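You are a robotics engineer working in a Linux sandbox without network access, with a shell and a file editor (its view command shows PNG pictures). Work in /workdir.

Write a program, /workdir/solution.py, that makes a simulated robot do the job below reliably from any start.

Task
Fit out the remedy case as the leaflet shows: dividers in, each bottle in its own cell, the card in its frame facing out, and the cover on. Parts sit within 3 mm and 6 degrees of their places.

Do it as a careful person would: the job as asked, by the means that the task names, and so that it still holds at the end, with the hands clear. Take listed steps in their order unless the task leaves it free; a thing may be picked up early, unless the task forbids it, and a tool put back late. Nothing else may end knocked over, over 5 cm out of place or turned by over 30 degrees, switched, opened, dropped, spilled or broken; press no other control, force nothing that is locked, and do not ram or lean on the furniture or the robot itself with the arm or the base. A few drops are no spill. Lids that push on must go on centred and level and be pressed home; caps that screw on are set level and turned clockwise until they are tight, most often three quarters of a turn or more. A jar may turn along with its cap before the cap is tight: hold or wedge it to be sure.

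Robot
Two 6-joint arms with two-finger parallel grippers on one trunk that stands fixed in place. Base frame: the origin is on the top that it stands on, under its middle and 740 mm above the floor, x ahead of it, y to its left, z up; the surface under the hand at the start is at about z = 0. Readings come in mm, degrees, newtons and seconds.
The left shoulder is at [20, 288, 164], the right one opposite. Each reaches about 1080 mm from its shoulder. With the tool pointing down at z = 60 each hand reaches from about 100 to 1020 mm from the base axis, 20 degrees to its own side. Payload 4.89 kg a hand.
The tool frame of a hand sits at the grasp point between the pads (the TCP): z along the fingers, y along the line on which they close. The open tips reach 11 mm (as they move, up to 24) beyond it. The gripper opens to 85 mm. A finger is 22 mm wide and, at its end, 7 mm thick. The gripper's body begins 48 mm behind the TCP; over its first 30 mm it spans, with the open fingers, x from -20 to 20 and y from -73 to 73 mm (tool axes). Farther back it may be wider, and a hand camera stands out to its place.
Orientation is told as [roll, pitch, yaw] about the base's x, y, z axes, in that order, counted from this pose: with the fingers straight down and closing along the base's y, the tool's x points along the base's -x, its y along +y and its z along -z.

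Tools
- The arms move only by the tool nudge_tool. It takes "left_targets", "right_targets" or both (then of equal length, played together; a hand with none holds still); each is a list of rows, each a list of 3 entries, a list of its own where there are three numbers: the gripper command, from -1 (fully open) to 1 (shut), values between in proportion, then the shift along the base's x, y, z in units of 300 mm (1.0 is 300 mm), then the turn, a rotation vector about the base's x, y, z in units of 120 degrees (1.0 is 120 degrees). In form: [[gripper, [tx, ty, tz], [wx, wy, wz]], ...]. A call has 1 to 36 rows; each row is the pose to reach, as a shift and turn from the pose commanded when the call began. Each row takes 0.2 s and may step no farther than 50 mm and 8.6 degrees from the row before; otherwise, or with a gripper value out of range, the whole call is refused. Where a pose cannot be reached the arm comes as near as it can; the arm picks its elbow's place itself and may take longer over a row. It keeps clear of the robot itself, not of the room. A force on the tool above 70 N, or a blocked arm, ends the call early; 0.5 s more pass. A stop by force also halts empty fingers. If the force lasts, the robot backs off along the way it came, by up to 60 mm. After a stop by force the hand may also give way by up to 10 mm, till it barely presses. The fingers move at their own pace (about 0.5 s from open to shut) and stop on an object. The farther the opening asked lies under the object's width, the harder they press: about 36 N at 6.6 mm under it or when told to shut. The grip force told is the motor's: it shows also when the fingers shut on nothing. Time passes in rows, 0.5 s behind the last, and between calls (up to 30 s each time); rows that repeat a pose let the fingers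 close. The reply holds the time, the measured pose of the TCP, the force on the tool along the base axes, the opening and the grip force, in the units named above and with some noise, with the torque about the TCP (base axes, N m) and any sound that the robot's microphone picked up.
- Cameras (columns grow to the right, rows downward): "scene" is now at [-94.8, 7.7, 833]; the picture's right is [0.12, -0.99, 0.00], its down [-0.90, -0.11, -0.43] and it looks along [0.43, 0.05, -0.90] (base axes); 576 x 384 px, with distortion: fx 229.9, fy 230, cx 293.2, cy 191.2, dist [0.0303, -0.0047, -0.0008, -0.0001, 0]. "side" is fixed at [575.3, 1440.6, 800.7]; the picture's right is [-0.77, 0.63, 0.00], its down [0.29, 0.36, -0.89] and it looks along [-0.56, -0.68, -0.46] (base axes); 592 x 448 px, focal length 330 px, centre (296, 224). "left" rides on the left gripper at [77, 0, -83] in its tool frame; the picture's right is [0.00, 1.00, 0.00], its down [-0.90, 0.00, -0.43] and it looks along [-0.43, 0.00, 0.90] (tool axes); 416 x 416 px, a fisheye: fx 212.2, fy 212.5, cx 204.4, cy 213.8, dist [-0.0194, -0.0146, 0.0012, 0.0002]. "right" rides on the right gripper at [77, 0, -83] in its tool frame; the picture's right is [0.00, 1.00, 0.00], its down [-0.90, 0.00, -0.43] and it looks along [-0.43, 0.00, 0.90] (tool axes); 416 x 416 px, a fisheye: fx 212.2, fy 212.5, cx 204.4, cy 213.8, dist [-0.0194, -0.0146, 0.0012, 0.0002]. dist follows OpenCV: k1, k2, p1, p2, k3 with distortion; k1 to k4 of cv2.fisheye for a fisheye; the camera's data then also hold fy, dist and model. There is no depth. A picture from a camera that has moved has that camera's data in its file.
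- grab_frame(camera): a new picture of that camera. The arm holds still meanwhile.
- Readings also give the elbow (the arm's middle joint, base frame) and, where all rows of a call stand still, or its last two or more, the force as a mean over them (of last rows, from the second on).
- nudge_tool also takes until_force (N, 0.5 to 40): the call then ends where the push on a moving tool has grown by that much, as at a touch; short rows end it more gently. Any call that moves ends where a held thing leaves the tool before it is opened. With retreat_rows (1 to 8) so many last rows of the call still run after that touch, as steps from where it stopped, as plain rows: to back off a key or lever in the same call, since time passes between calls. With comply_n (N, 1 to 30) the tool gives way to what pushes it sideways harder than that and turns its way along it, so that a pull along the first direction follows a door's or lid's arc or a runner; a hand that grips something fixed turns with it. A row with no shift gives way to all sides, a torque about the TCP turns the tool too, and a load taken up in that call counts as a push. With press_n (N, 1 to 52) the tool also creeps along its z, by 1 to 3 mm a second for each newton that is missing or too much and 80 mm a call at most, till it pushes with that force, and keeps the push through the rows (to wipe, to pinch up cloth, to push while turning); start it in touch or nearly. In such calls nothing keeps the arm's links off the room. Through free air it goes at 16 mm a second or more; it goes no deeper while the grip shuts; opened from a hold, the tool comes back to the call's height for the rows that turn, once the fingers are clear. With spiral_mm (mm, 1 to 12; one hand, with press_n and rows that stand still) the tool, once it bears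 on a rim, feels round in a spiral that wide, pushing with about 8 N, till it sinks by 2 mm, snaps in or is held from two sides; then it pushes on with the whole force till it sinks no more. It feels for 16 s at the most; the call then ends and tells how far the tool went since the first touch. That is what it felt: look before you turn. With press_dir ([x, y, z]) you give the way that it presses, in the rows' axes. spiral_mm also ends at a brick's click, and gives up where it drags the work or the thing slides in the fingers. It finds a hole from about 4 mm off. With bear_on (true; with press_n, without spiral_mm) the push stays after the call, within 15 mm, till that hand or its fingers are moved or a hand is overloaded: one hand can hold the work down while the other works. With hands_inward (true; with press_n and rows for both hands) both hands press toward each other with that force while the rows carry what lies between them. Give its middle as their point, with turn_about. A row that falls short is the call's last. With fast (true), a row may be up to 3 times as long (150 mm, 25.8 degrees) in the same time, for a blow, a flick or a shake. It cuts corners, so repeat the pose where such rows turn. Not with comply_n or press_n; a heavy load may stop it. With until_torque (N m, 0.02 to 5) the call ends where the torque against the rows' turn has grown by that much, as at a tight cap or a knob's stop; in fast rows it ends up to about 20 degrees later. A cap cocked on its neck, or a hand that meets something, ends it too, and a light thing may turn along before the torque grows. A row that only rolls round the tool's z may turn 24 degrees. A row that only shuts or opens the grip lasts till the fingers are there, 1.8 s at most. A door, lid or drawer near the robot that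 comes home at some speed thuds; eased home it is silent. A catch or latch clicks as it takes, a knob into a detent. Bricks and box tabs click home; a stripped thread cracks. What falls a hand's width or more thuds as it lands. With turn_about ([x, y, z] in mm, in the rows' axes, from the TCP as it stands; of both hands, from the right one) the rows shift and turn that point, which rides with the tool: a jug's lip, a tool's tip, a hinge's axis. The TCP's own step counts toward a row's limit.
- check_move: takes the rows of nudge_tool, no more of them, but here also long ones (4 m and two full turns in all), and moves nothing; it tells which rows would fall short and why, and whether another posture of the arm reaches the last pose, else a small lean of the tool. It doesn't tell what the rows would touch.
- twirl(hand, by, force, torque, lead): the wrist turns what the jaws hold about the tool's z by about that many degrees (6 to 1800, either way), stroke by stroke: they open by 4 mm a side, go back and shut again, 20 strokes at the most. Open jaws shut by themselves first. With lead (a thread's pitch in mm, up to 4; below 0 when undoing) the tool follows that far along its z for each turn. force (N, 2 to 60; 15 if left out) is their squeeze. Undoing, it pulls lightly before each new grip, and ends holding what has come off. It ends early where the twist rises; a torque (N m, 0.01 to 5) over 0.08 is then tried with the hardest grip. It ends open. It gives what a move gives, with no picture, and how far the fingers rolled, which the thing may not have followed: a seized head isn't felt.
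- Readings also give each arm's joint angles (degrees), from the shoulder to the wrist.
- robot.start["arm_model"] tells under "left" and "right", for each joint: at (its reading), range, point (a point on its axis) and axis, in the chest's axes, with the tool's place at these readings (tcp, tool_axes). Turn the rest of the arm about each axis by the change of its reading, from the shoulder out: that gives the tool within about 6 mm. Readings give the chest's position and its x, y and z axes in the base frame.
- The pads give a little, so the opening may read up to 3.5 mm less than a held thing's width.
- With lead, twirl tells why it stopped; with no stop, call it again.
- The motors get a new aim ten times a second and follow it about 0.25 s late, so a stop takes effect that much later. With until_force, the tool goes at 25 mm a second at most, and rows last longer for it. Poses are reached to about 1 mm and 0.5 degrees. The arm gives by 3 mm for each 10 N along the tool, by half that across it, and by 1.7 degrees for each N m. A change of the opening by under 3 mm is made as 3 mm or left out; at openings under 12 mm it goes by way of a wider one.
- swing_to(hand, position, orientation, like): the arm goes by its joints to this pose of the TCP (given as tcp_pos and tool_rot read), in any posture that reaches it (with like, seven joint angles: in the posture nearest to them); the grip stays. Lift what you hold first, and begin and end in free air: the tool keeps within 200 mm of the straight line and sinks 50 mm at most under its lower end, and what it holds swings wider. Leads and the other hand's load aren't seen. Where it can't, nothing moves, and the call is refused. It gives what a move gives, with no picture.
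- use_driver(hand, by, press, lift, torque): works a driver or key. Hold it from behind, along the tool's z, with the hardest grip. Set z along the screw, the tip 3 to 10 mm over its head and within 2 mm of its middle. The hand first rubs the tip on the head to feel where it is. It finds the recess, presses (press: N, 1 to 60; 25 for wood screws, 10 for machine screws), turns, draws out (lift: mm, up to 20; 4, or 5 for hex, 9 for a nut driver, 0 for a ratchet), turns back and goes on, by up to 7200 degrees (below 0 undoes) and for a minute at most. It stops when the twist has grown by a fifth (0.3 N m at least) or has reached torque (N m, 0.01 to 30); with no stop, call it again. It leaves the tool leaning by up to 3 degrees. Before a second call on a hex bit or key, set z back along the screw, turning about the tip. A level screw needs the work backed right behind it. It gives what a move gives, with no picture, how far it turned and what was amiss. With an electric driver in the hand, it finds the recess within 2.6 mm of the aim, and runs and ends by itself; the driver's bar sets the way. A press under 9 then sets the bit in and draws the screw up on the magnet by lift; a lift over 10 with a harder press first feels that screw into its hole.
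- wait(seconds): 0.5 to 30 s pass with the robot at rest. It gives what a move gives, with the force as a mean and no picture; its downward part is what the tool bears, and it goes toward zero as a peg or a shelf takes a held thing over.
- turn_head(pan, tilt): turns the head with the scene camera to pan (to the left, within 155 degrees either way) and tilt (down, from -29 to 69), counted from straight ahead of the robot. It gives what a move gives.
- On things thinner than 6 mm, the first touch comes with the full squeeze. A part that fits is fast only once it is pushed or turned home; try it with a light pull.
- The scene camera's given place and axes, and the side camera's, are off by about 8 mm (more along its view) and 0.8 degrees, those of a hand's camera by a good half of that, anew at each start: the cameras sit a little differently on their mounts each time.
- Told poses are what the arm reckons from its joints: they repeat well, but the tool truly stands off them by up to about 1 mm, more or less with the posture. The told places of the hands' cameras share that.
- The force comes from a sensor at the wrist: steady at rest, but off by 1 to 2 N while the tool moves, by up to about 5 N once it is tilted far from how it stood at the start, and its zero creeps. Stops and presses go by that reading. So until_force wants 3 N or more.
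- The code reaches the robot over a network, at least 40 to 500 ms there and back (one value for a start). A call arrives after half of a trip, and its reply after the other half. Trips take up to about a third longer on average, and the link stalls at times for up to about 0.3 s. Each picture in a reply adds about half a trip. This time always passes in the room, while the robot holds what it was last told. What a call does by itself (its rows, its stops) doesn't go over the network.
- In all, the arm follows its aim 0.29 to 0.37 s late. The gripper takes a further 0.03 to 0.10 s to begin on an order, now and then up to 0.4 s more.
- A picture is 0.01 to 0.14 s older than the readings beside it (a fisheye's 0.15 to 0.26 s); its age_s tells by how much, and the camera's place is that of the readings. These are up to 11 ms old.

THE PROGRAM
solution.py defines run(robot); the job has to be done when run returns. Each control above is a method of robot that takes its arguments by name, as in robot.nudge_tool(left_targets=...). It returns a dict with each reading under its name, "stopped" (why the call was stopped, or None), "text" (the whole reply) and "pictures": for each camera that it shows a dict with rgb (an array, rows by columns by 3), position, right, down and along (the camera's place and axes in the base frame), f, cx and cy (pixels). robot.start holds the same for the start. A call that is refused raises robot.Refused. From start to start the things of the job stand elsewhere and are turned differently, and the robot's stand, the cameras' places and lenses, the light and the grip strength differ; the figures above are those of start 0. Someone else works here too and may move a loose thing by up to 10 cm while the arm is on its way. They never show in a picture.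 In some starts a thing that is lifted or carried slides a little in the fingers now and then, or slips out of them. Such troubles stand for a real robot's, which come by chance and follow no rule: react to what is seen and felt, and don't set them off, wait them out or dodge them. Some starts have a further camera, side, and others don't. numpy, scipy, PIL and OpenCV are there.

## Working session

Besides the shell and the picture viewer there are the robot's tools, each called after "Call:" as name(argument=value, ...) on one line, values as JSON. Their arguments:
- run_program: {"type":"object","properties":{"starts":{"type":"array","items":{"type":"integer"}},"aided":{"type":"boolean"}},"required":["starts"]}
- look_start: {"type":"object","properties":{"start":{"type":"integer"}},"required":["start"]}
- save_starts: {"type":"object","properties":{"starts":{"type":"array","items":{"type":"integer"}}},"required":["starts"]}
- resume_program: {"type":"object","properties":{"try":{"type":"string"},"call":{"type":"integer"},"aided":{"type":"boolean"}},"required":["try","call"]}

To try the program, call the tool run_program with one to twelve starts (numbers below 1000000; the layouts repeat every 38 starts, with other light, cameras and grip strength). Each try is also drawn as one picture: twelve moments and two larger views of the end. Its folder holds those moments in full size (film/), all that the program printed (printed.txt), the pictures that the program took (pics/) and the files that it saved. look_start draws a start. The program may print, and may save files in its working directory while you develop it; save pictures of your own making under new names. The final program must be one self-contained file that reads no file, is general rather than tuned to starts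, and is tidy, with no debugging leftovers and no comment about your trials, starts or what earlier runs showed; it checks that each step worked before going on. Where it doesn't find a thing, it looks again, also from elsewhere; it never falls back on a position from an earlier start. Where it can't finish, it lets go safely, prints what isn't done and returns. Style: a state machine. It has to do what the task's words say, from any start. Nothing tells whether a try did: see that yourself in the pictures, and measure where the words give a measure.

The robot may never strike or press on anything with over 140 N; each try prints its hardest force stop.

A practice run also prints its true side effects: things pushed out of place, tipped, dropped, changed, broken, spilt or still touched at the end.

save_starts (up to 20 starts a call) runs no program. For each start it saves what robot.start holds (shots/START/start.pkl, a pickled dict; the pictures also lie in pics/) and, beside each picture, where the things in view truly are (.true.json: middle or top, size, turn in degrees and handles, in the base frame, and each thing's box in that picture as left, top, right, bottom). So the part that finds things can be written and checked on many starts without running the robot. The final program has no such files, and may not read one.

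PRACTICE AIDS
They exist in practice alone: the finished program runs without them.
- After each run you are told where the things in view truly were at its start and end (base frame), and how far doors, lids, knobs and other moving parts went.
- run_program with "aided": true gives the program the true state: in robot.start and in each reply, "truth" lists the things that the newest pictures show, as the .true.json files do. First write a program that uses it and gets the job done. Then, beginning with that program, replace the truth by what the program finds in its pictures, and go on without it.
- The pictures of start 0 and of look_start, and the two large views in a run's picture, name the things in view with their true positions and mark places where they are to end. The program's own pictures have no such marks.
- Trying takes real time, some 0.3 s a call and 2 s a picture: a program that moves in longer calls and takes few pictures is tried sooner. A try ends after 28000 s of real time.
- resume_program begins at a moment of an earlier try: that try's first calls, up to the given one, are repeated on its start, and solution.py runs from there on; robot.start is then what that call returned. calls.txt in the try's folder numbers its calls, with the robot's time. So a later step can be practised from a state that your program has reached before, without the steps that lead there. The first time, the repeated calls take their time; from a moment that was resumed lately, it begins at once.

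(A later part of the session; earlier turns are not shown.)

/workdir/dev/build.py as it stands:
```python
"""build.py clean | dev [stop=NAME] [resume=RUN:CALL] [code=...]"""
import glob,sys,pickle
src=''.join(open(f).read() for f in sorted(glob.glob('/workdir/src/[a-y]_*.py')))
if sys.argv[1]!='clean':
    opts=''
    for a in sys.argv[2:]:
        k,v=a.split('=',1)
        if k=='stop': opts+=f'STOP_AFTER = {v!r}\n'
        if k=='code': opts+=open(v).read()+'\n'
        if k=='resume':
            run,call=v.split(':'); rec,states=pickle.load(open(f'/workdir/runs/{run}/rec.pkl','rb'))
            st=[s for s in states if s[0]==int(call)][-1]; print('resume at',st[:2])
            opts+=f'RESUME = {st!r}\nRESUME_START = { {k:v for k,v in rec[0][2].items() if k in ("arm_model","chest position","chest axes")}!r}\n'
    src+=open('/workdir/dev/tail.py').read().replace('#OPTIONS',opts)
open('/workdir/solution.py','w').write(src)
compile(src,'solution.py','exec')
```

View /workdir/v/a104.png

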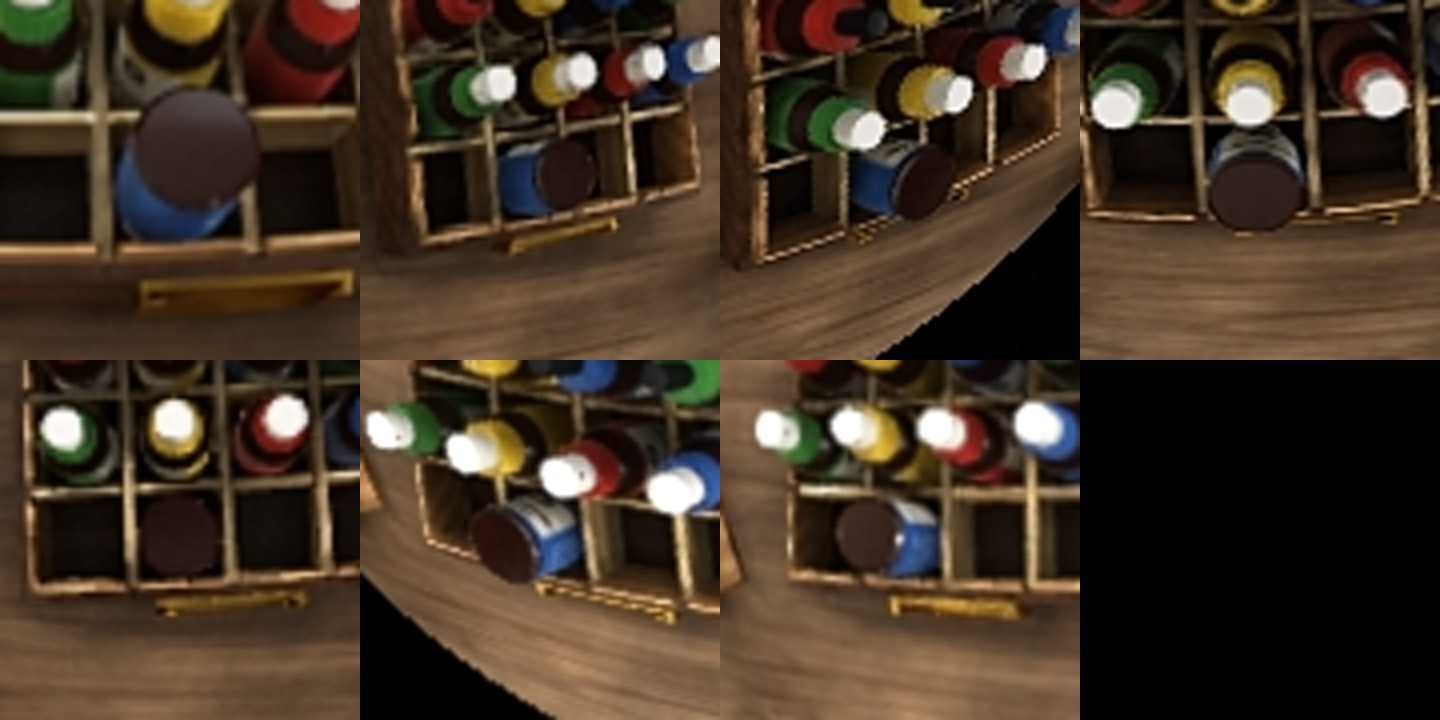

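```bash
cd /workdir; ls; ls src dev; wc -l src/*; python3 dev/build.py clean; awk 'length>120' solution.py | wc -l
```

```text
dev
pics
runs
shots
solution.py
src
start0
v
dev:
base.py
build.py
corr0L.npy
drop.py
drop2.py
drop3.py
drop4.py
drop5.py
drop6.py
drop7.py
e1.py
e2.py
e3.py
e4.py
e40.py
e41.py
e42.py
e5.py
e70.py
ed.py
errs.py
errs2.py
events.py
exp1.py
geo.py
lib.py
log.py
mounts.pkl
probe1.py
probe2.py
rel.py
show.py
slips.py
stop2.py
stopsearch.py
sumry.py
surveys.pkl
t1.py
t10.py
t11.py
t12.py
t13.py
t14.py
t15.py
t16.py
t17.py
t18.py
t19.py
t2.py
t20.py
t21.py
t22.py
t23.py
t24.py
t25.py
t26.py
t27.py
t28.py
t29.py
t3.py
t30.py
t31.py
t32.py
t33.py
t34.py
t35.py
t36.py
t37.py
t38.py
t39.py
t4.py
t40.py
t41.py
t42.py
t43.py
t44.py
t45.py
t46.py
t47.py
t48.py
t49.py
t5.py
t50.py
t51.py
t52.py
t53.py
t54.py
t55.py
t56.py
t57.py
t58.py
t59.py
t6.py
t60.py
t61.py
t62.py
t63.py
t64.py
t65.py
t66.py
t67.py
t68.py
t7.py
t71.py
t72.py
t73.py
t74.py
t75.py
t76.py
t8.py
t80.py
t81.py
t82.py
t83.py
t84.py
t85.py
t86.py
t87.py
t9.py
t_a.py
t_e.py
tail.py

src:
a_head.py
b_parts.py
c_gripper.py
d_vision.py
e_arm.py
f_scene.py
g_job.py
  202 src/a_head.py
  152 src/b_parts.py
   41 src/c_gripper.py
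  391 src/d_vision.py
  154 src/e_arm.py
  249 src/f_scene.py
  760 src/g_job.py
 1949 total
0
```

```bash
cd /workdir; cat src/a_head.py src/b_parts.py src/c_gripper.py
```

```text
"""Fits out the remedy case: dividers, bottles, card and cover.

The job is a state machine (Step, Job). After SURVEY, each part goes through CHOOSE, APPROACH, GRASP,
CARRY, INSERT, RELEASE and CHECK; the other states deal with parts that were moved, are hard to get at,
won't go in or have slipped. All seeing is done with the two hand cameras, by fitting models of the
parts to the pictures.

Lengths are in mm, angles in degrees, poses are 4 x 4 matrices in the base frame.
"""
import copy
import heapq
import itertools
from dataclasses import dataclass
from enum import Enum, auto
from functools import cache, cached_property

import cv2
import numpy as np
from numpy.linalg import inv, norm
from scipy import ndimage
from scipy.optimize import least_squares, linear_sum_assignment
from scipy.spatial.transform import Rotation
from scipy.stats import gmean


# ---------------------------------------------------------------- geometry

def frame(x=0.0, y=0.0, z=0.0, yaw=0.0, pitch=0.0, roll=0.0):
    pose = np.eye(4)
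    pose[:3, :3] = Rotation.from_euler("xyz", [roll, pitch, yaw], degrees=True).as_matrix()
    pose[:3, 3] = x, y, z
    return pose


def small_move(step):
    """The pose of a shift (first three numbers) and a rotation vector (last three)."""
    pose = np.eye(4)
    pose[:3, :3] = Rotation.from_rotvec(np.radians(step[3:6])).as_matrix()
    pose[:3, 3] = step[:3]
    return pose


def shifted(pose, shift):
    moved = pose.copy()
    moved[:3, 3] += shift
    return moved


def raised(pose, height):
    return shifted(pose, [0, 0, height])


def apply(pose, points):
    return np.asarray(points, float) @ pose[:3, :3].T + pose[:3, 3]


def turn_between(start, end):
    return Rotation.from_matrix(end[:3, :3] @ start[:3, :3].T).as_rotvec(degrees=True)


def gap_between(start, end):
    return norm(end[:3, 3] - start[:3, 3])


def blend(start, end, share):
    pose = shifted(start, share * (end[:3, 3] - start[:3, 3]))
    pose[:3, :3] = Rotation.from_rotvec(np.radians(share * turn_between(start, end))).as_matrix() @ start[:3, :3]
    return pose


def yaw_of(pose):
    """Heading of a pose, taken from its y axis so that a pitch does not affect it."""
    return np.degrees(np.arctan2(-pose[0, 1], pose[1, 1]))


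def tilt_of(pose):
    return np.degrees(np.arccos(np.clip(pose[2, 2], -1, 1)))


def is_lying(pose):
    return tilt_of(pose) > 20


def wrap(angle):
    return (angle + 180) % 360 - 180


def unit(vectors):
    return vectors / (norm(vectors, axis=-1, keepdims=True) + 1e-12)


class Solid:
    """A thing made of boxes: (x0, x1, y0, y1, z0, z1, tone of the top, tone of the sides).

    The tones tell how bright it looks in the picture layer that it is seen by.
    """

    def __init__(self, boxes, layer="pale", background=2.5):
        table = np.array([(*box, 0, 0)[:8] for box in boxes], float)
        self.low = np.minimum(table[:, 0:6:2], table[:, 1:6:2])
        self.high = np.maximum(table[:, 0:6:2], table[:, 1:6:2])
        self.tones, self.layer, self.background = table[:, 6:], layer, background

    def cast(self, origin, rays):
        """For each ray, the multiple of it at which it meets the solid, and the tone there."""
        with np.errstate(divide="ignore", invalid="ignore"):
            first = (self.low - origin).T[:, None] / rays.T[..., None]
            second = (self.high - origin).T[:, None] / rays.T[..., None]
        entries = np.minimum(first, second)
        enter, leave = entries.max(0), np.maximum(first, second).min(0)
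        enter = np.where((enter <= leave) & (enter > 0), enter, np.inf)
        rows, box = np.arange(len(rays)), enter.argmin(1)
        reach, on_side = enter[rows, box], entries[:, rows, box].argmax(0) != 2
        return reach, np.where(np.isfinite(reach), self.tones[box, on_side.astype(int)], self.background)

    def distance(self, points):
        """How far the nearest of the points is from the solid; below zero if it is inside."""
        beyond = np.maximum(self.low.T[:, None] - points.T[..., None], points.T[..., None] - self.high.T[:, None])
        return (norm(np.maximum(beyond, 0), axis=0) + np.minimum(beyond.max(0), 0)).min(initial=np.inf)

    @cached_property
    def edges(self):
        points, directions = [], []
        for low, high, axis in ((low, high, axis) for low, high in zip(self.low, self.high) for axis in range(3)):
            length = high[axis] - low[axis]
            count = max(2 if length > 3 else 1, round(length / 4))
            others = [other for other in range(3) if other != axis]
            for corner in itertools.product(*[(low[other], high[other]) for other in others]):
                line = np.empty((count, 3))
                line[:, axis], line[:, others] = low[axis] + (np.arange(count) + 0.5) * length / count, corner
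                points.append(line)
                directions.append(np.tile(np.eye(3)[axis], (count, 1)))
        return np.concatenate(points), np.concatenate(directions)

    def outline(self, origin):
        """Points along the edges, and the edges' directions."""
        return self.edges


class Lathe:
    """A thing made of cylinders round its z axis: (radius, z0, z1, tone)."""

    def __init__(self, cylinders, layer=None):
        self.radii, self.bottoms, self.tops, self.tones = np.array([(*row, 0)[:4] for row in cylinders], float).T
        self.layer = layer

    def cast(self, origin, rays):
        flat = np.maximum((rays[:, :2] ** 2).sum(1), 1e-12)[:, None]
        nearest = -(rays[:, :2] @ origin[:2])[:, None] / flat
        with np.errstate(divide="ignore", invalid="ignore"):
            half = np.sqrt(nearest ** 2 - (origin[:2] @ origin[:2] - self.radii ** 2) / flat)
            first, second = (self.bottoms - origin[2]) / rays[:, 2:], (self.tops - origin[2]) / rays[:, 2:]
        enter = np.maximum(nearest - half, np.minimum(first, second))
        leave = np.minimum(nearest + half, np.maximum(first, second))
        enter = np.where((enter <= leave) & (enter > 0), enter, np.inf)
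        reach = enter.min(1)
        return reach, np.where(np.isfinite(reach), self.tones[enter.argmin(1)], 0.0)

    def distance(self, points):
        aside = norm(points[:, :2], axis=1)[:, None] - self.radii
        along = np.maximum(self.bottoms - points[:, 2:], points[:, 2:] - self.tops)
        outside = np.hypot(np.maximum(aside, 0), np.maximum(along, 0))
        return (outside + np.minimum(np.maximum(aside, along), 0)).min(initial=np.inf)

    @cached_property
    def edges(self):
        points, directions = [], []
        for radius, bottom, top in zip(self.radii, self.bottoms, self.tops):
            angles = np.linspace(0, 2 * np.pi, 4 * round(radius * 0.6), endpoint=False)
            ring = np.c_[np.cos(angles), np.sin(angles), 0 * angles]
            points += [ring * radius + [0, 0, z] for z in (bottom, top)]
            directions += [np.cross([0, 0, 1], ring)] * 2
        return np.concatenate(points), np.concatenate(directions)

    def outline(self, origin):
        """Points along the rims and along the sides as seen from origin, and their directions."""
        points, directions = [self.edges[0]], [self.edges[1]]
        bearing, distance = np.arctan2(origin[1], origin[0]), norm(origin[:2])
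        for radius, bottom, top in zip(self.radii, self.bottoms, self.tops):
            heights = np.arange(bottom + 1.5, top, 3.0)
            for angle in bearing + np.arccos(min(radius / (distance + 1e-9), 1)) * np.array([-1, 1]):
                points.append(np.outer(heights, [0, 0, 1]) + radius * np.array([np.cos(angle), np.sin(angle), 0]))
                directions.append(np.tile([0.0, 0, 1], (len(heights), 1)))
        return np.concatenate(points), np.concatenate(directions)


def clearance(body, pose, obstacles, enough=30.0):
    """The smallest gap between a body and the obstacles (body, pose), counted up to `enough`."""
    own = apply(pose, body.edges[0])
    gap = enough
    for other, other_pose in obstacles:
        theirs = apply(other_pose, other.edges[0])
        low, high = np.maximum(own.min(0), theirs.min(0)) - gap, np.minimum(own.max(0), theirs.max(0)) + gap
        if (low < high).all():
            near_own, near_theirs = (points[((points > low) & (points < high)).all(1)] for points in (own, theirs))
            gap = min(gap, other.distance(apply(inv(other_pose), near_own)),
                      body.distance(apply(inv(pose), near_theirs)))
        if gap < 0:
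            break
    return gap


# ---------------------------------------------------------------- the parts

PALE, WALNUT, BRASS, SHADOW = (5.0, 4.0), (2.0, 1.0), (4.5, 3.5), (0.5, 0.5)
FLOOR_Z, WALL_Z, LINER_Z = 8.0, 40.0, 48.0
LONG_SLOTS, SHORT_SLOTS = (22.0, -22.0), (0.0, 44.0, -44.0)
LONG, SHORT, DIVIDER_HEIGHT = 179.0, 135.0, 32.0
CARD_WIDTH, CARD_HEIGHT = 60.0, 42.0
FRAME_Y, FRAME_FLOOR_Z, FRAME_TOP_Z = -78.4, 14.0, 36.0
COVER_HEIGHT, KNOB_TOP = 80.0, 104.0
RACK_Z, RACK_PITCH, RAILS_WIDTH = 6.0, 36.0, 56.0

DARK, BULB, WHITE, LABEL, COLLAR = 0.0, 0.2, 0.5, 4.0, 5.0
PROFILES = {
    "dropper": [(16.7, 3.5, 44, LABEL), (16.7, 44, 50, DARK), (11, 50, 61, DARK), (11.4, 61, 75.5, COLLAR),
                (4.9, 75.5, 103, BULB)],
    "spray": [(15.7, 3.5, 50.5, LABEL), (15.7, 50.5, 55, DARK), (11, 55, 62, DARK), (11.1, 62, 76, COLLAR),
              (8, 76, 93, WHITE)],
    "pill": [(17.1, 3.5, 43, LABEL), (17.1, 43, 47, DARK), (12, 47, 54, DARK), (13.1, 54, 69, COLLAR)],
}
# The leaflet's rows from the back to the front, each from left to right.
ROWS = [("dropper", ("red", "yellow", "blue", "green")),
        ("spray", ("green", "yellow", "red", "blue")),
        ("pill", ("blue", "green", "yellow", "red"))]
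COLOURS = ROWS[0][1]


def between_slots(end, slots, width):
    """The stretches from -end to end that remain when slots of that width are cut out."""
    cuts = [-end] + [slot + side * width / 2 for slot in sorted(slots) for side in (-1, 1)] + [end]
    return list(zip(cuts[::2], cuts[1::2]))


def moved_boxes(boxes, place):
    """The boxes at a place that is turned by a multiple of 90 degrees."""
    return [(*apply(place, np.reshape(box[:6], (3, 2)).T).T.round(6).ravel(), *box[6:]) for box in boxes]


def case_boxes():
    """The case: x to the right and y to the back as seen from its card frame, z up from the table."""
    boxes = [(-96, 96, -74, 74, 0, FLOOR_Z, 1.5, 1.0), (-34, 34, -74, -77, 11, FRAME_TOP_Z, *BRASS),
             (-34, 34, -74, -82, 11, FRAME_FLOOR_Z, *BRASS)]
    for side in (-1, 1):
        boxes += [(-96, 96, side * 68, side * 74, 0, WALL_Z, *WALNUT),
                  (side * 90, side * 96, -74, 74, 0, WALL_Z, *WALNUT),
                  (side * 31, side * 34, -74, -82, 11, FRAME_TOP_Z, *BRASS),
                  (side * 26, side * 34, -80, -82, 11, FRAME_TOP_Z, *BRASS),
                  (-89, 89, side * 64.1, side * 68, FLOOR_Z, WALL_Z - 0.5, *SHADOW),
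                  (side * 86.1, side * 90, -67, 67, FLOOR_Z, WALL_Z - 0.5, *SHADOW)]
        for z0, z1, width, trim in ((FLOOR_Z, WALL_Z, 4.6, 0.0), (WALL_Z, LINER_Z, 5.4, 0.5)):
            boxes += [(x0, x1, side * 64, side * (68 - trim), z0, z1, *PALE)
                      for x0, x1 in between_slots(90 - trim, SHORT_SLOTS, width)]
            boxes += [(side * 86, side * (90 - trim), y0, y1, z0, z1, *PALE)
                      for y0, y1 in between_slots(68 - trim, LONG_SLOTS, width)]
    return boxes


def divider_boxes(length):
    """A divider: x along it, z up from its lower edge."""
    middle, tones = DIVIDER_HEIGHT / 2, (5.5, 4.0)
    if length == LONG:
        return [(-length / 2, length / 2, -2, 2, 0, middle, 3.5, 4.0)] + [
            (x0, x1, -2, 2, middle, DIVIDER_HEIGHT, *tones) for x0, x1 in between_slots(length / 2, SHORT_SLOTS, 5.4)]
    return [(-length / 2, length / 2, -2, 2, middle, DIVIDER_HEIGHT, *tones)] + [
        (x0, x1, -2, 2, 0, middle, *tones) for x0, x1 in between_slots(length / 2, LONG_SLOTS, 4.6)]


CASE_BODY = Solid([(-96, 96, -74, 74, 0, FLOOR_Z), (-34, 34, -74, -82, 0, FRAME_TOP_Z)] + [
    box for side in (-1, 1) for box in (
        (-96, 96, side * 64, side * 74, 0, WALL_Z), (side * 86, side * 96, -74, 74, 0, WALL_Z),
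        (-90, 90, side * 64, side * 68, 0, LINER_Z), (side * 86, side * 90, -68, 68, 0, LINER_Z))])
CASE_BLOCK = Solid([(-96, 96, -74, 74, 0, LINER_Z - 3)])
# The rack: y runs from the card to the long dividers.
RACK_BOXES = [(-50, 50, -120, 84, 0, RACK_Z, 2.6, 2.0), (16, 28, -120, 84, RACK_Z, 16, 3.0, 2.0),
              (-16, -28, -120, 84, RACK_Z, 16, 3.0, 2.0)]
RACK_BODY = Solid(RACK_BOXES)
# The leaflet's board: its foot lies along y at the origin, and it leans toward +x.
LEAFLET_LEAN, LEAFLET_WIDTH = 28.0, 426.0
LEAFLET_BODY = Solid([(0, 40, -LEAFLET_WIDTH / 2 - 8, LEAFLET_WIDTH / 2 + 8, 0, 320)])

ANY_YAW = tuple(range(0, 360, 15))


@dataclass(eq=False)
class Part:
    name: str
    kind: str
    looks: list                 # models by which it is seen
    body: object                # model by which it is kept clear of
    home: np.ndarray            # its place in the case's frame
    tips_z: float               # how high above its foot the finger tips take it
    grip_width: float           # its width there
    grip_yaws: tuple            # from where it can be taken
    home_yaws: tuple            # how it may be turned at its place
    boxes: list = None
    in_rack: np.ndarray = None  # its place in the rack's frame
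    pose: np.ndarray = None
    origin: np.ndarray = None   # where it stood when it was last taken
    fitted: bool = False
    is_flat: bool = False       # whether it is a divider that has fallen over and is taken by its edges
    tries: int = 0
    delays: int = 0             # how often it was put off for the sake of the others

    @property
    def is_bottle(self):
        return self.kind in PROFILES

    @property
    def width(self):
        return DIVIDER_HEIGHT if self.is_flat else self.grip_width

    @property
    def half_length(self):
        return self.body.high[:, 0].max()

    @property
    def may_lean(self):
        """Whether it is a flat part that has come back into the rack, where it may stand askew."""
        return self.in_rack is not None and self.origin is not None and not self.is_flat

    @property
    def colour(self):
        return self.looks[0].layer


def make_parts():
    """The parts in the leaflet's order."""
    parts = []
    homes = [frame(0, y, FLOOR_Z) for y in LONG_SLOTS] + [frame(x, 0, FLOOR_Z, 90) for x in SHORT_SLOTS]
    for index, home in enumerate(homes):
        boxes = divider_boxes(LONG if index < 2 else SHORT)
        name = f"long divider {index + 1}" if index < 2 else f"short divider {index - 1}"
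        parts.append(Part(name, "divider", [Solid(boxes)], Solid(boxes), home, 11, 4, (0, 180), (0, 180),
                          boxes, frame(0, RACK_PITCH * (2 - index), RACK_Z)))
    for row, (kind, colours) in enumerate(ROWS):
        radius, collar_z = next(cylinder[:2] for cylinder in PROFILES[kind] if cylinder[3] == COLLAR)
        for column, colour in enumerate(colours):
            body = Lathe(PROFILES[kind], colour)
            home = frame(44 * column - 66, 44 - 44 * row, FLOOR_Z)
            parts.append(Part(f"{colour} {kind} bottle", kind, [body], body, home, collar_z + 1, 2 * radius,
                              ANY_YAW, ANY_YAW))
    # The card has its print toward -y.
    boxes = [(-CARD_WIDTH / 2, CARD_WIDTH / 2, -1, 1, 0, CARD_HEIGHT, 5.5, 5.0)]
    parts.append(Part("card", "card", [Solid(boxes)], Solid(boxes), frame(0, FRAME_Y, FRAME_FLOOR_Z), 25, 2,
                      (0, 180), (0,), boxes, frame(0, -3 * RACK_PITCH, RACK_Z)))
    box = (-96, 96, -74, 74, 0, COVER_HEIGHT)
    looks = [Solid([(*box, 2.5, 0.5)]), Solid([(*box, 3.0, 3.0)], "walnut", 0.0),
             Lathe([(12.5, KNOB_TOP - 3, KNOB_TOP, COLLAR)], "yellow")]
    parts.append(Part("cover", "cover", looks, Solid([box, (-12, 12, -12, 12, 0, KNOB_TOP)]), frame(0, 0, WALL_Z),
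                      83, 25, tuple(range(0, 360, 30)), (0, 180)))
    return parts


# ---------------------------------------------------------------- the gripper

# A hand's pose is that of its TCP with z up along the wrist, x away from the camera and y along
# the line on which the fingers close; with no yaw, pitch or roll the fingers point straight down.
CAMERA_PLACE = np.array([-77.0, 0.0, 82.6])
WRIST_HEIGHT = 242.0
FULLY_OPEN = 85.0


def tip_depth(opening):
    """How far the finger tips reach beyond the TCP."""
    return float(np.interp(opening, [0, 20, 42, 64, 85], [24, 24, 22, 18, 11]))


def tips_z(hand):
    """The height of the lowest corner of nearly shut fingers."""
    return apply(hand, [(side, 0, -tip_depth(0)) for side in (-11, 11)])[:, 2].min()


def finger_boxes(opening):
    half, tip = opening / 2, -tip_depth(opening)
    boxes = [(-20, 20, -42, 42, 54, 90)]
    for side in (-1, 1):
        boxes += [(-11, 11, side * half, side * (half + 6.5), tip, tip + 10),
                  (-11, 11, side * half, side * (half + 11.5), tip + 10, tip + 42),
                  (-20, 20, side * (half + 4), side * (half + 31), tip + 42, tip + 66),
                  (-20, 20, side * min(half + 4, 14), side * (61 + half / 3), tip + 66, 85)]
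    return boxes


@cache
def hand_body(opening):
    """The fingers with the camera and the wrist."""
    return Solid(finger_boxes(opening) + [(-98, -20, -22, 22, 66, 125), (-42, 42, -42, 42, 85, 280)])


def finger_screen(opening):
    """What the fingers hide from the camera."""
    return Solid(finger_boxes(opening + 3))
```

```bash
cd /workdir; cat src/d_vision.py
```

```text
# ---------------------------------------------------------------- seeing

WORK_X, WORK_Y = (-30.0, 700.0), (-520.0, 640.0)
# How a bottle may rest: the height of what it rests on, and whether it lies.
STANDING, LYING = (0, False), (0, True)
AT_CASE = [(FLOOR_Z, False), (WALL_Z, False), (WALL_Z + 3, True)]


def on_work_area(point):
    return WORK_X[0] < point[0] < WORK_X[1] and WORK_Y[0] < point[1] < WORK_Y[1]


def ramp(values, start, end):
    return np.clip((values - start) / (end - start), 0, 1)


def colour_layers(rgb, table_colour):
    """Splits a picture into layers by colour, with the wooden table as the reference for the light."""
    red, green, blue = np.moveaxis(rgb * np.float32([1.0, 0.75, 0.55] / table_colour), -1, 0)
    most, least = np.maximum.reduce([red, green, blue]), np.minimum.reduce([red, green, blue])
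    excess = {"red": np.maximum(red - 1.8 * green - 0.2, red - 1.3 * green - 0.4),
              "yellow": np.minimum(2.1 * green - blue - 1.2 * red, 3.0 * (red - 0.8 * green)),
              "green": 2.0 * np.minimum(green - 1.15 * red, green - 1.15 * blue),
              "blue": np.minimum(blue - 1.3 * red, 2.5 * (blue - green))}
    layers = {name: 0.7 * np.maximum(values, 0) for name, values in excess.items()}
    layers.update({"is " + name: ramp((values - 0.05) / (most + 0.3), 0.0, 0.12) for name, values in excess.items()})
    layers["is white"] = ramp(least, 0.6, 1.1) * ramp(least / (most + 0.01), 0.6, 0.75)
    layers["is dark"] = ramp(most, 0.9, 0.5)
    layers["pale"] = np.sqrt(np.maximum(0.62 * red + 0.72 * green - 0.3 * blue, 0) + 0.05)
    redness = (red - green) / (red + green + 0.1) - 0.5 * (green - blue) / (green + blue + 0.1)
    layers["walnut"] = cv2.GaussianBlur(5 * np.clip(redness, 0.03, 0.15), None, 1.0)
    return layers


class View:
    """One picture of a hand camera. `camera` is its pose: x right, y down, z along the view."""

    def __init__(self, picture, camera, screens, table_colour):
        self.rgb = np.asarray(picture["rgb"], np.float32)
        self.focal = np.array([picture["f"], picture.get("fy", picture["f"])], float)
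        self.centre = np.array([picture["cx"], picture["cy"]], float)
        self.distortion = np.array(picture["dist"], float)
        self.camera, self.screens = camera, screens
        self.layers = colour_layers(self.rgb, table_colour)

    @property
    def origin(self):
        return self.camera[:3, 3]

    def behind(self, screens):
        """The same view, knowing of further things (body, pose) that may hide others."""
        view = copy.copy(self)
        view.screens = self.screens + screens
        return view

    def lens(self, angle):
        return np.polyval(np.r_[self.distortion[::-1], 1], angle ** 2)

    def project(self, points, camera=None):
        camera = self.camera if camera is None else camera
        local = (np.asarray(points, float) - camera[:3, 3]) @ camera[:3, :3]
        radius = np.hypot(local[..., 0], local[..., 1]) + 1e-9
        angle = np.minimum(np.arctan2(radius, local[..., 2]), 1.4)
        return local[..., :2] * (angle * self.lens(angle) / radius)[..., None] * self.focal + self.centre

    def rays(self, pixels):
        plane = (np.asarray(pixels, float) - self.centre) / self.focal
        angle = bent = np.minimum(norm(plane, axis=-1), 1.2)
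        for _ in range(6):
            angle = bent / self.lens(angle)
        local = np.concatenate([unit(plane) * np.sin(angle)[..., None], np.cos(angle)[..., None]], -1)
        return local @ self.camera[:3, :3].T

    def on_plane(self, pixels, z):
        rays = self.rays(pixels)
        return self.origin + rays * ((z - self.origin[2]) / np.minimum(rays[..., 2], -1e-3))[..., None]

    def sample(self, layer, pixels):
        grid = np.float32(pixels).reshape(-1, pixels.shape[-2], 2)
        values = cv2.remap(self.layers[layer], grid, None, cv2.INTER_CUBIC, borderMode=cv2.BORDER_REPLICATE)
        return values.reshape(pixels.shape[:-1])

    def shows(self, points):
        """Which points lie inside the picture with nothing known in front of them."""
        pixels = self.project(points)
        seen = (norm(pixels - self.centre, axis=1) < 218) & (pixels > 5).all(1)
        seen &= (pixels < np.array(self.rgb.shape[1::-1]) - 6).all(1)
        for body, pose in self.screens:
            back = inv(pose)
            origin = apply(back, self.origin)
            seen[seen] = body.cast(origin, apply(back, points[seen]) - origin)[0] > 0.99
        return seen

    def from_above(self, layer, z, xs, ys):
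        """A layer laid out on the level plane at height z, and where it is valid."""
        points = np.stack(np.broadcast_arrays(xs[None, :], ys[:, None], z), -1)
        coarse = points[::3, ::3]
        seen = self.shows(coarse.reshape(-1, 3)).reshape(coarse.shape[:2])
        return self.sample(layer, self.project(points)), cv2.resize(np.float32(seen), points.shape[1::-1]) > 0.99

    def mean_over(self, layer, points):
        """The mean of a layer over those of the points that are in view, and their share."""
        seen = self.shows(points)
        return float(self.sample(layer, self.project(points)) @ seen / (seen.sum() + 1e-9)), seen.mean()


def match_edges(view, model, pose, search):
    """Looks for a model's outlines within `search` pixels of where they should appear.

    Gives the model's points, the pixels found, the normals in the picture and the edges' strengths.
    """
    origin = apply(inv(pose), view.origin)
    points, directions = model.outline(origin)
    rays = points - origin
    keep = (model.cast(origin, rays)[0] > 0.995) & (norm(np.cross(unit(rays), directions), axis=1) > 0.25)
    keep[keep] = view.shows(apply(pose, points[keep]))
    points, directions, rays = points[keep], directions[keep], rays[keep]
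    aside = unit(np.cross(rays, directions)) * 0.003 * norm(rays, axis=1, keepdims=True)
    (reach_a, tone_a), (reach_b, tone_b) = model.cast(origin, rays + aside), model.cast(origin, rays - aside)
    keep = (abs(tone_a - tone_b) >= 1.5) & (np.minimum(reach_a, reach_b) < 1.05)
    if not keep.any():
        return np.empty((0, 3)), np.empty((0, 2)), np.empty((0, 2)), np.empty(0)
    points, directions, to_bright = points[keep], directions[keep], (aside * np.sign(tone_a - tone_b)[:, None])[keep]
    pixels = view.project(apply(pose, points))
    tangents = unit(view.project(apply(pose, points + directions * 0.1)) - pixels)
    normals = tangents[:, ::-1] * [1, -1]
    normals *= np.sign(((view.project(apply(pose, points + to_bright)) - pixels) * normals).sum(1))[:, None]
    distinct = np.unique(np.round(np.c_[pixels / 2, normals]), axis=0, return_index=True)[1]
    points, pixels, tangents, normals = points[distinct], pixels[distinct], tangents[distinct], normals[distinct]

    steps = np.arange(-search - 1.5, search + 1.51, 0.25)
    lines = pixels[:, None] + steps[None, :, None] * normals[:, None]
    profile = np.mean([view.sample(model.layer, lines + side * tangents[:, None]) for side in (-1, 0, 1)], 0)
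    slope = 4 * ndimage.gaussian_filter1d(profile, 2.5, axis=1, order=1, mode="nearest")
    inner = slope[:, 1:-1]
    is_peak = (inner >= slope[:, :-2]) & (inner > slope[:, 2:]) & (abs(steps[1:-1]) <= search)
    best = (is_peak * inner * np.exp(-0.5 * (steps[1:-1] / search) ** 2)).argmax(1)
    rows = np.arange(len(points))
    before, peak, after = slope[rows, best], slope[rows, best + 1], slope[rows, best + 2]
    offset = steps[best + 1] + 0.25 * np.clip((after - before) / (4 * peak - 2 * before - 2 * after + 1e-9), -1, 1)
    return points, pixels + offset[:, None] * normals, normals, np.maximum(peak, 0) * is_peak[rows, best]


@dataclass
class Fit:
    pose: np.ndarray
    quality: float       # the share of the outline that was found
    count: int           # the number of points on the outline that are in view
    mount: np.ndarray    # the correction of the camera's place on the hand

    @property
    def merit(self):
        return self.quality * self.count / (self.count + 15)


ON_TABLE = (30, 30, 0, 0, 0, 20)


def fit_model(views, models, pose, freedom=ON_TABLE, searches=(6, 3, 2), mount_freedom=(0,) * 6):
    """Moves a thing until the outlines of its models agree with the pictures.

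    `freedom` tells how far the pose may be off along and about its own axes, `mount_freedom` the
    same for the camera on the hand. The last unknown is how much bright areas spread in a picture.
    """
    spread = np.r_[freedom, mount_freedom, 0.5]
    free, values = spread > 0, np.zeros(13)
    for search in searches:
        matches = []
        for view, model in itertools.product(views, models):
            corrected = view.behind([])
            corrected.camera = view.camera @ small_move(values[6:12])
            matches.append((view, *match_edges(corrected, model, pose @ small_move(values), search)))
        strengths = np.concatenate([match[4] for match in matches])
        if len(strengths) < 8:
            return Fit(pose, 0.0, len(strengths), np.eye(4))

        def misses(guess):
            values[free] = guess
            moved, mount = pose @ small_move(values), small_move(values[6:12])
            return values[12] + np.concatenate([
                ((view.project(apply(moved, points), view.camera @ mount) - found) * normals).sum(1)
                for view, points, found, normals, _ in matches])

        def costs(guess):
            miss, scale = misses(guess), max(search / 5, 0.5)
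            softened = np.sign(miss) * scale * np.sqrt(np.log1p((miss / scale) ** 2))
            return np.r_[softened * np.clip(strengths / 0.06, 0, 1), guess / spread[free]]

        miss = misses(least_squares(costs, values[free], max_nfev=12).x)
    quality = float(np.mean((abs(miss) < 1.0) * np.clip(strengths / 0.04, 0, 1)))
    return Fit(pose @ small_move(values), quality, len(miss), small_move(values[6:12]))


def best_fit(views, models, guesses, freedom=ON_TABLE, searches=(6, 3, 2)):
    fits = [fit_model(views, models, guess, freedom, searches) for guess in guesses]
    return max(fits, key=lambda fit: fit.merit, default=Fit(None, 0.0, 0, np.eye(4)))


def guess_by_bars(views, bars, z, count, yaws=range(0, 360, 3)):
    """Poses at which bright level bars (x0, x1, y0, y1) at height z match the pictures best."""
    cell = 2.5
    origins = np.array([view.origin for view in views])
    xs, ys = (np.arange(max(low - 100, centres.min() - 330), min(high + 100, centres.max() + 330), cell)
              for (low, high), centres in zip((WORK_X, WORK_Y), origins.T))
    total, weights = np.zeros((2, len(ys), len(xs)), np.float32)
    for view in views:
        plane, seen = view.from_above("pale", z, xs, ys)
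        ridges = np.tanh((cv2.GaussianBlur(plane, None, 0.8) - cv2.GaussianBlur(plane, None, 3.5)) / 0.08)
        offset = np.hypot(xs[None, :] - view.origin[0], ys[:, None] - view.origin[1])
        weight = np.float32(seen / (1 + (offset / 200) ** 4))
        total, weights = total + ridges * weight, weights + weight
    ridges = total / (weights + 0.03)
    half = int(np.abs(bars).max() * 1.42 / cell) + 1
    dots = np.concatenate([np.linspace([x0, y0, 0], [x1, y1, 0], 80) for x0, x1, y0, y1 in bars])
    found = []
    for yaw in yaws:
        pattern = np.zeros((2 * half + 1, 2 * half + 1), np.float32)
        columns, rows = (np.round(apply(frame(yaw=yaw), dots)[:, :2] / cell).astype(int) + half).T
        pattern[rows, columns] = 1
        scores = cv2.filter2D(ridges, -1, pattern / pattern.sum(), borderType=cv2.BORDER_CONSTANT)
        row, column = np.unravel_index(scores.argmax(), scores.shape)
        found.append((scores[row, column], xs[column], ys[row], yaw))
    chosen = []
    for _, x, y, yaw in sorted(found, reverse=True):
        if all(np.hypot(x - other[0], y - other[1]) > 15 or abs(wrap(yaw - other[2])) > 12 for other in chosen):
            chosen.append((x, y, yaw))
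    return [frame(x, y, 0, yaw) for x, y, yaw in chosen[:count]]


def grid_points(xs, ys, zs):
    return np.array(list(itertools.product(xs, ys, zs)), float)


def guess_case(views):
    """Poses at which the pale liner of the case may be; they may be off by a half turn."""
    ring = [(-88, 88, side * 66, side * 66) for side in (-1, 1)] + [(side * 88, side * 88, -66, 66) for side in (-1, 1)]
    return guess_by_bars(views, ring, LINER_Z - 4, 3, range(0, 180, 3))


def find_cover(views, cover, z, allowed):
    """Finds the cover with its rim at height z by its knob, the one yellow disc that all views show there."""
    disc = grid_points((-7, 0, 7), (-7, 0, 7), (0,))

    def yellowness(place):
        means, shares = np.array([view.mean_over("is yellow", place + disc) for view in views]).T
        return means @ shares / (shares.sum() + 1)

    spots = [view.on_plane(centre, z + KNOB_TOP) for view in views for centre in blob_centres(view, "yellow", 25)]
    knob = max(filter(allowed, spots), key=yellowness, default=None)
    if knob is None:
        return Fit(None, 0.0, 0, np.eye(4))
    corners = np.array([(96, 74, 0), (-96, 74, 0), (-96, -74, 0), (96, -74, 0)])
    sides = np.linspace(corners, np.roll(corners, 1, 0), 24, axis=1)[:, 2:-2]

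    def contrast(pose):
        within, beyond = (apply(raised(pose, COVER_HEIGHT), sides * scale) for scale in (0.95, 1.05))
        total = 0.0
        for view, layer in itertools.product(views, ("pale", "walnut")):
            steps = view.sample(layer, view.project(within)) - view.sample(layer, view.project(beyond))
            total += abs((np.tanh(steps / 0.15) * view.shows(beyond.reshape(-1, 3)).reshape(4, -1)).sum(1)).sum()
        return total

    guesses = sorted((frame(*knob[:2], z, yaw) for yaw in range(0, 180, 3)), key=contrast)
    return best_fit(views, cover.looks, guesses[-3:])


def find_leaflet(views):
    """The pose of the leaflet's board, by the white along its foot and its sides."""
    def border(inset):
        half = LEAFLET_WIDTH / 2 - inset
        corners = [(0, -half, 150), (0, -half, inset), (0, half, inset), (0, half, 150)]
        return np.concatenate([np.linspace(start, end, 12) for start, end in zip(corners, corners[1:])])

    places = grid_points(range(440, 760, 8), range(-400, 500, 15), (0,))
    scores = np.zeros(len(places))
    for view, (inset, sign) in itertools.product(views, ((10, 1), (-10, -1))):
        points = places[:, None] + apply(frame(pitch=LEAFLET_LEAN), border(inset))
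        scores += sign * view.sample("is white", view.project(points)).sum(1)
    return frame(*places[scores.argmax()], pitch=LEAFLET_LEAN)


def blob_centres(view, colour, least_area=5):
    mask = np.uint8(view.layers["is " + colour] > 0.6)
    _, _, stats, centres = cv2.connectedComponentsWithStats(mask)
    return [centre for centre, area in zip(centres[1:], stats[1:, cv2.CC_STAT_AREA]) if area >= least_area]


def match_bottle(view, body, pose, reach):
    """Compares a drawing of a bottle with the picture, shifted by up to `reach` pixels.

    Gives the agreement (about 1 at most), the number of pixels compared and the best shift.
    """
    corners = view.project(apply(pose, grid_points((-18, 18), (-18, 18), (0, body.tops.max()))))
    low = np.maximum(corners.min(0).astype(int) - 3, reach)
    high = np.minimum(corners.max(0).astype(int) + 4, np.array(view.rgb.shape[1::-1]) - reach)
    if (high - low < 6).any():
        return 0.0, 0, np.zeros(2)
    pixels = np.stack(np.meshgrid(np.arange(low[0], high[0]), np.arange(low[1], high[1])), -1)
    rays = view.rays(pixels.reshape(-1, 2))
    distance, tone = body.cast(apply(inv(pose), view.origin), rays @ pose[:3, :3])
    hit = np.isfinite(distance)
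    seen = hit.copy()
    seen[hit] = view.shows(view.origin + rays[hit] * distance[hit, None])
    if seen.sum() < max(25, 0.35 * hit.sum()):
        return 0.0, 0, np.zeros(2)
    hit, seen, tone = (values.reshape(pixels.shape[:2]) for values in (hit, seen, tone))
    window = np.s_[low[1] - reach:high[1] + reach, low[0] - reach:high[0] + reach]
    tinted, white, dark = (view.layers["is " + name][window] for name in (body.layer, "white", "dark"))
    regions = [(seen & (tone == COLLAR), 2 * tinted - 1),
               (seen & (tone == LABEL), 2 * np.maximum(tinted, 0.85 * white) - 1),
               (seen & (tone == DARK), dark * (1 - tinted) - 0.7 * tinted - white),
               (seen & (tone == BULB), 2.5 * (dark * (1.5 - tinted) - 0.5 - 0.5 * white)),
               (seen & (tone == WHITE), 1.5 * (2 * white - 1)),
               (ndimage.binary_dilation(hit, iterations=3) & ~ndimage.binary_dilation(hit), -tinted)]
    scores = sum(cv2.matchTemplate(layer, np.float32(mask), cv2.TM_CCORR) for mask, layer in regions)
    row, column = np.unravel_index(scores.argmax(), scores.shape)
    return float(scores[row, column] / seen.sum()), int(seen.sum()), np.array([column, row]) - reach


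def slide_bottle(view, body, pose, reaches=(10, 4, 2)):
    """Slides a bottle over the table to where it matches the picture best; a lying one is turned as well."""
    agreement = 0.0
    for reach in reaches:
        middle = apply(pose, [0, 0, 45])
        turns = (0, -1.5 * reach, 1.5 * reach) if is_lying(pose) else (0,)
        options = [frame(*middle, turn) @ shifted(pose, -middle) for turn in turns]
        (agreement, area, shift), pose = max(((match_bottle(view, body, option, reach), option) for option in options),
                                             key=lambda match: match[0][0])
        if not area:
            break
        pose = shifted(pose, view.on_plane(view.project(middle) + shift, middle[2]) - middle)
    return agreement, pose


def rate_bottle(views, body, pose):
    """How well a bottle at this pose matches all the views from nearby."""
    near = [view for view in views if norm(pose[:2, 3] - view.origin[:2]) < 330]
    agreements, areas = np.array([match_bottle(view, body, pose, 1)[:2] for view in near] + [(0, 0)]).T
    return np.maximum(agreements, 0) ** 2 @ areas / (areas.sum() + 150) ** 0.5


def settle_bottle(views, body, pose):
    """Shifts and tilts a bottle freely to where it matches the views best."""
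    middle = pose @ frame(z=35)
    for size in (12, 12, 12, 6, 6, 6, 3, 3, 3):
        steps = np.r_[np.zeros((1, 6)), size * np.eye(6)[:5], -size * np.eye(6)[:5]]
        middle = max((middle @ small_move(step) for step in steps),
                     key=lambda option: rate_bottle(views, body, option @ frame(z=-35)))
    if not is_lying(middle):
        return frame(*middle[:3, 3]) @ frame(z=-35)
    return frame(*middle[:3, 3], np.degrees(np.arctan2(middle[1, 2], middle[0, 2])), tilt_of(middle)) @ frame(z=-35)


def guess_bottle(view, body, pixel, floor, lies):
    """The poses that a bottle on a floor at that height may have if its label or its collar shows at the pixel."""
    if not lies:
        return [frame(*view.on_plane(pixel, floor + z)[:2], floor) for z in (25, 68)]
    poses = [frame(*view.on_plane(pixel, floor + body.radii[0]), yaw, pitch=90) @ frame(z=-z)
             for yaw in range(0, 360, 30) for z in (25, 68)]
    return heapq.nlargest(1, poses, key=lambda pose: match_bottle(view, body, pose, 8)[0])


def spot_bottles(views, colour, kinds, allowed, rests, least_rating=2.0):
    """Finds bottles of a colour that rest at allowed places in one of the given ways: {kind: pose}."""
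    bodies = {kind: Lathe(PROFILES[kind], colour) for kind in kinds}
    guesses = []
    for view, kind, (floor, lies) in itertools.product(views, kinds, rests):
        def is_plausible(place):
            return allowed(place) and norm(place[:2] - view.origin[:2]) < 280

        for centre in blob_centres(view, colour):
            if lies and not is_plausible(view.on_plane(centre, floor + 17)):
                continue
            for guess in guess_bottle(view, bodies[kind], centre, floor, lies):
                known = any(kind == other_kind and norm(guess - other) < 6 for other_kind, other in guesses)
                if is_plausible(guess[:3, 3]) and not known:
                    agreement, pose = slide_bottle(view, bodies[kind], guess, (8, 3))
                    if agreement > 0.25 and allowed(pose[:3, 3]):
                        guesses.append((kind, pose))
    rated = [(rate_bottle(views, bodies[kind], pose), kind, pose) for kind, pose in guesses]
    sites = []
    for rating, kind, pose in sorted(rated, key=lambda entry: -entry[0]):
        site = next((site for site in sites if gap_between(site["centre"], pose) < 30), None)
        if site is None:
            sites.append(site := {"centre": pose})
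        site.setdefault(kind, (rating, pose))
    ratings = np.array([[site.get(kind, (0,))[0] for site in sites] for kind in kinds])
    pairs = zip(*linear_sum_assignment(ratings, maximize=True))
    return {kinds[row]: sites[column][kinds[row]][1] for row, column in pairs if ratings[row, column] > least_rating}
```

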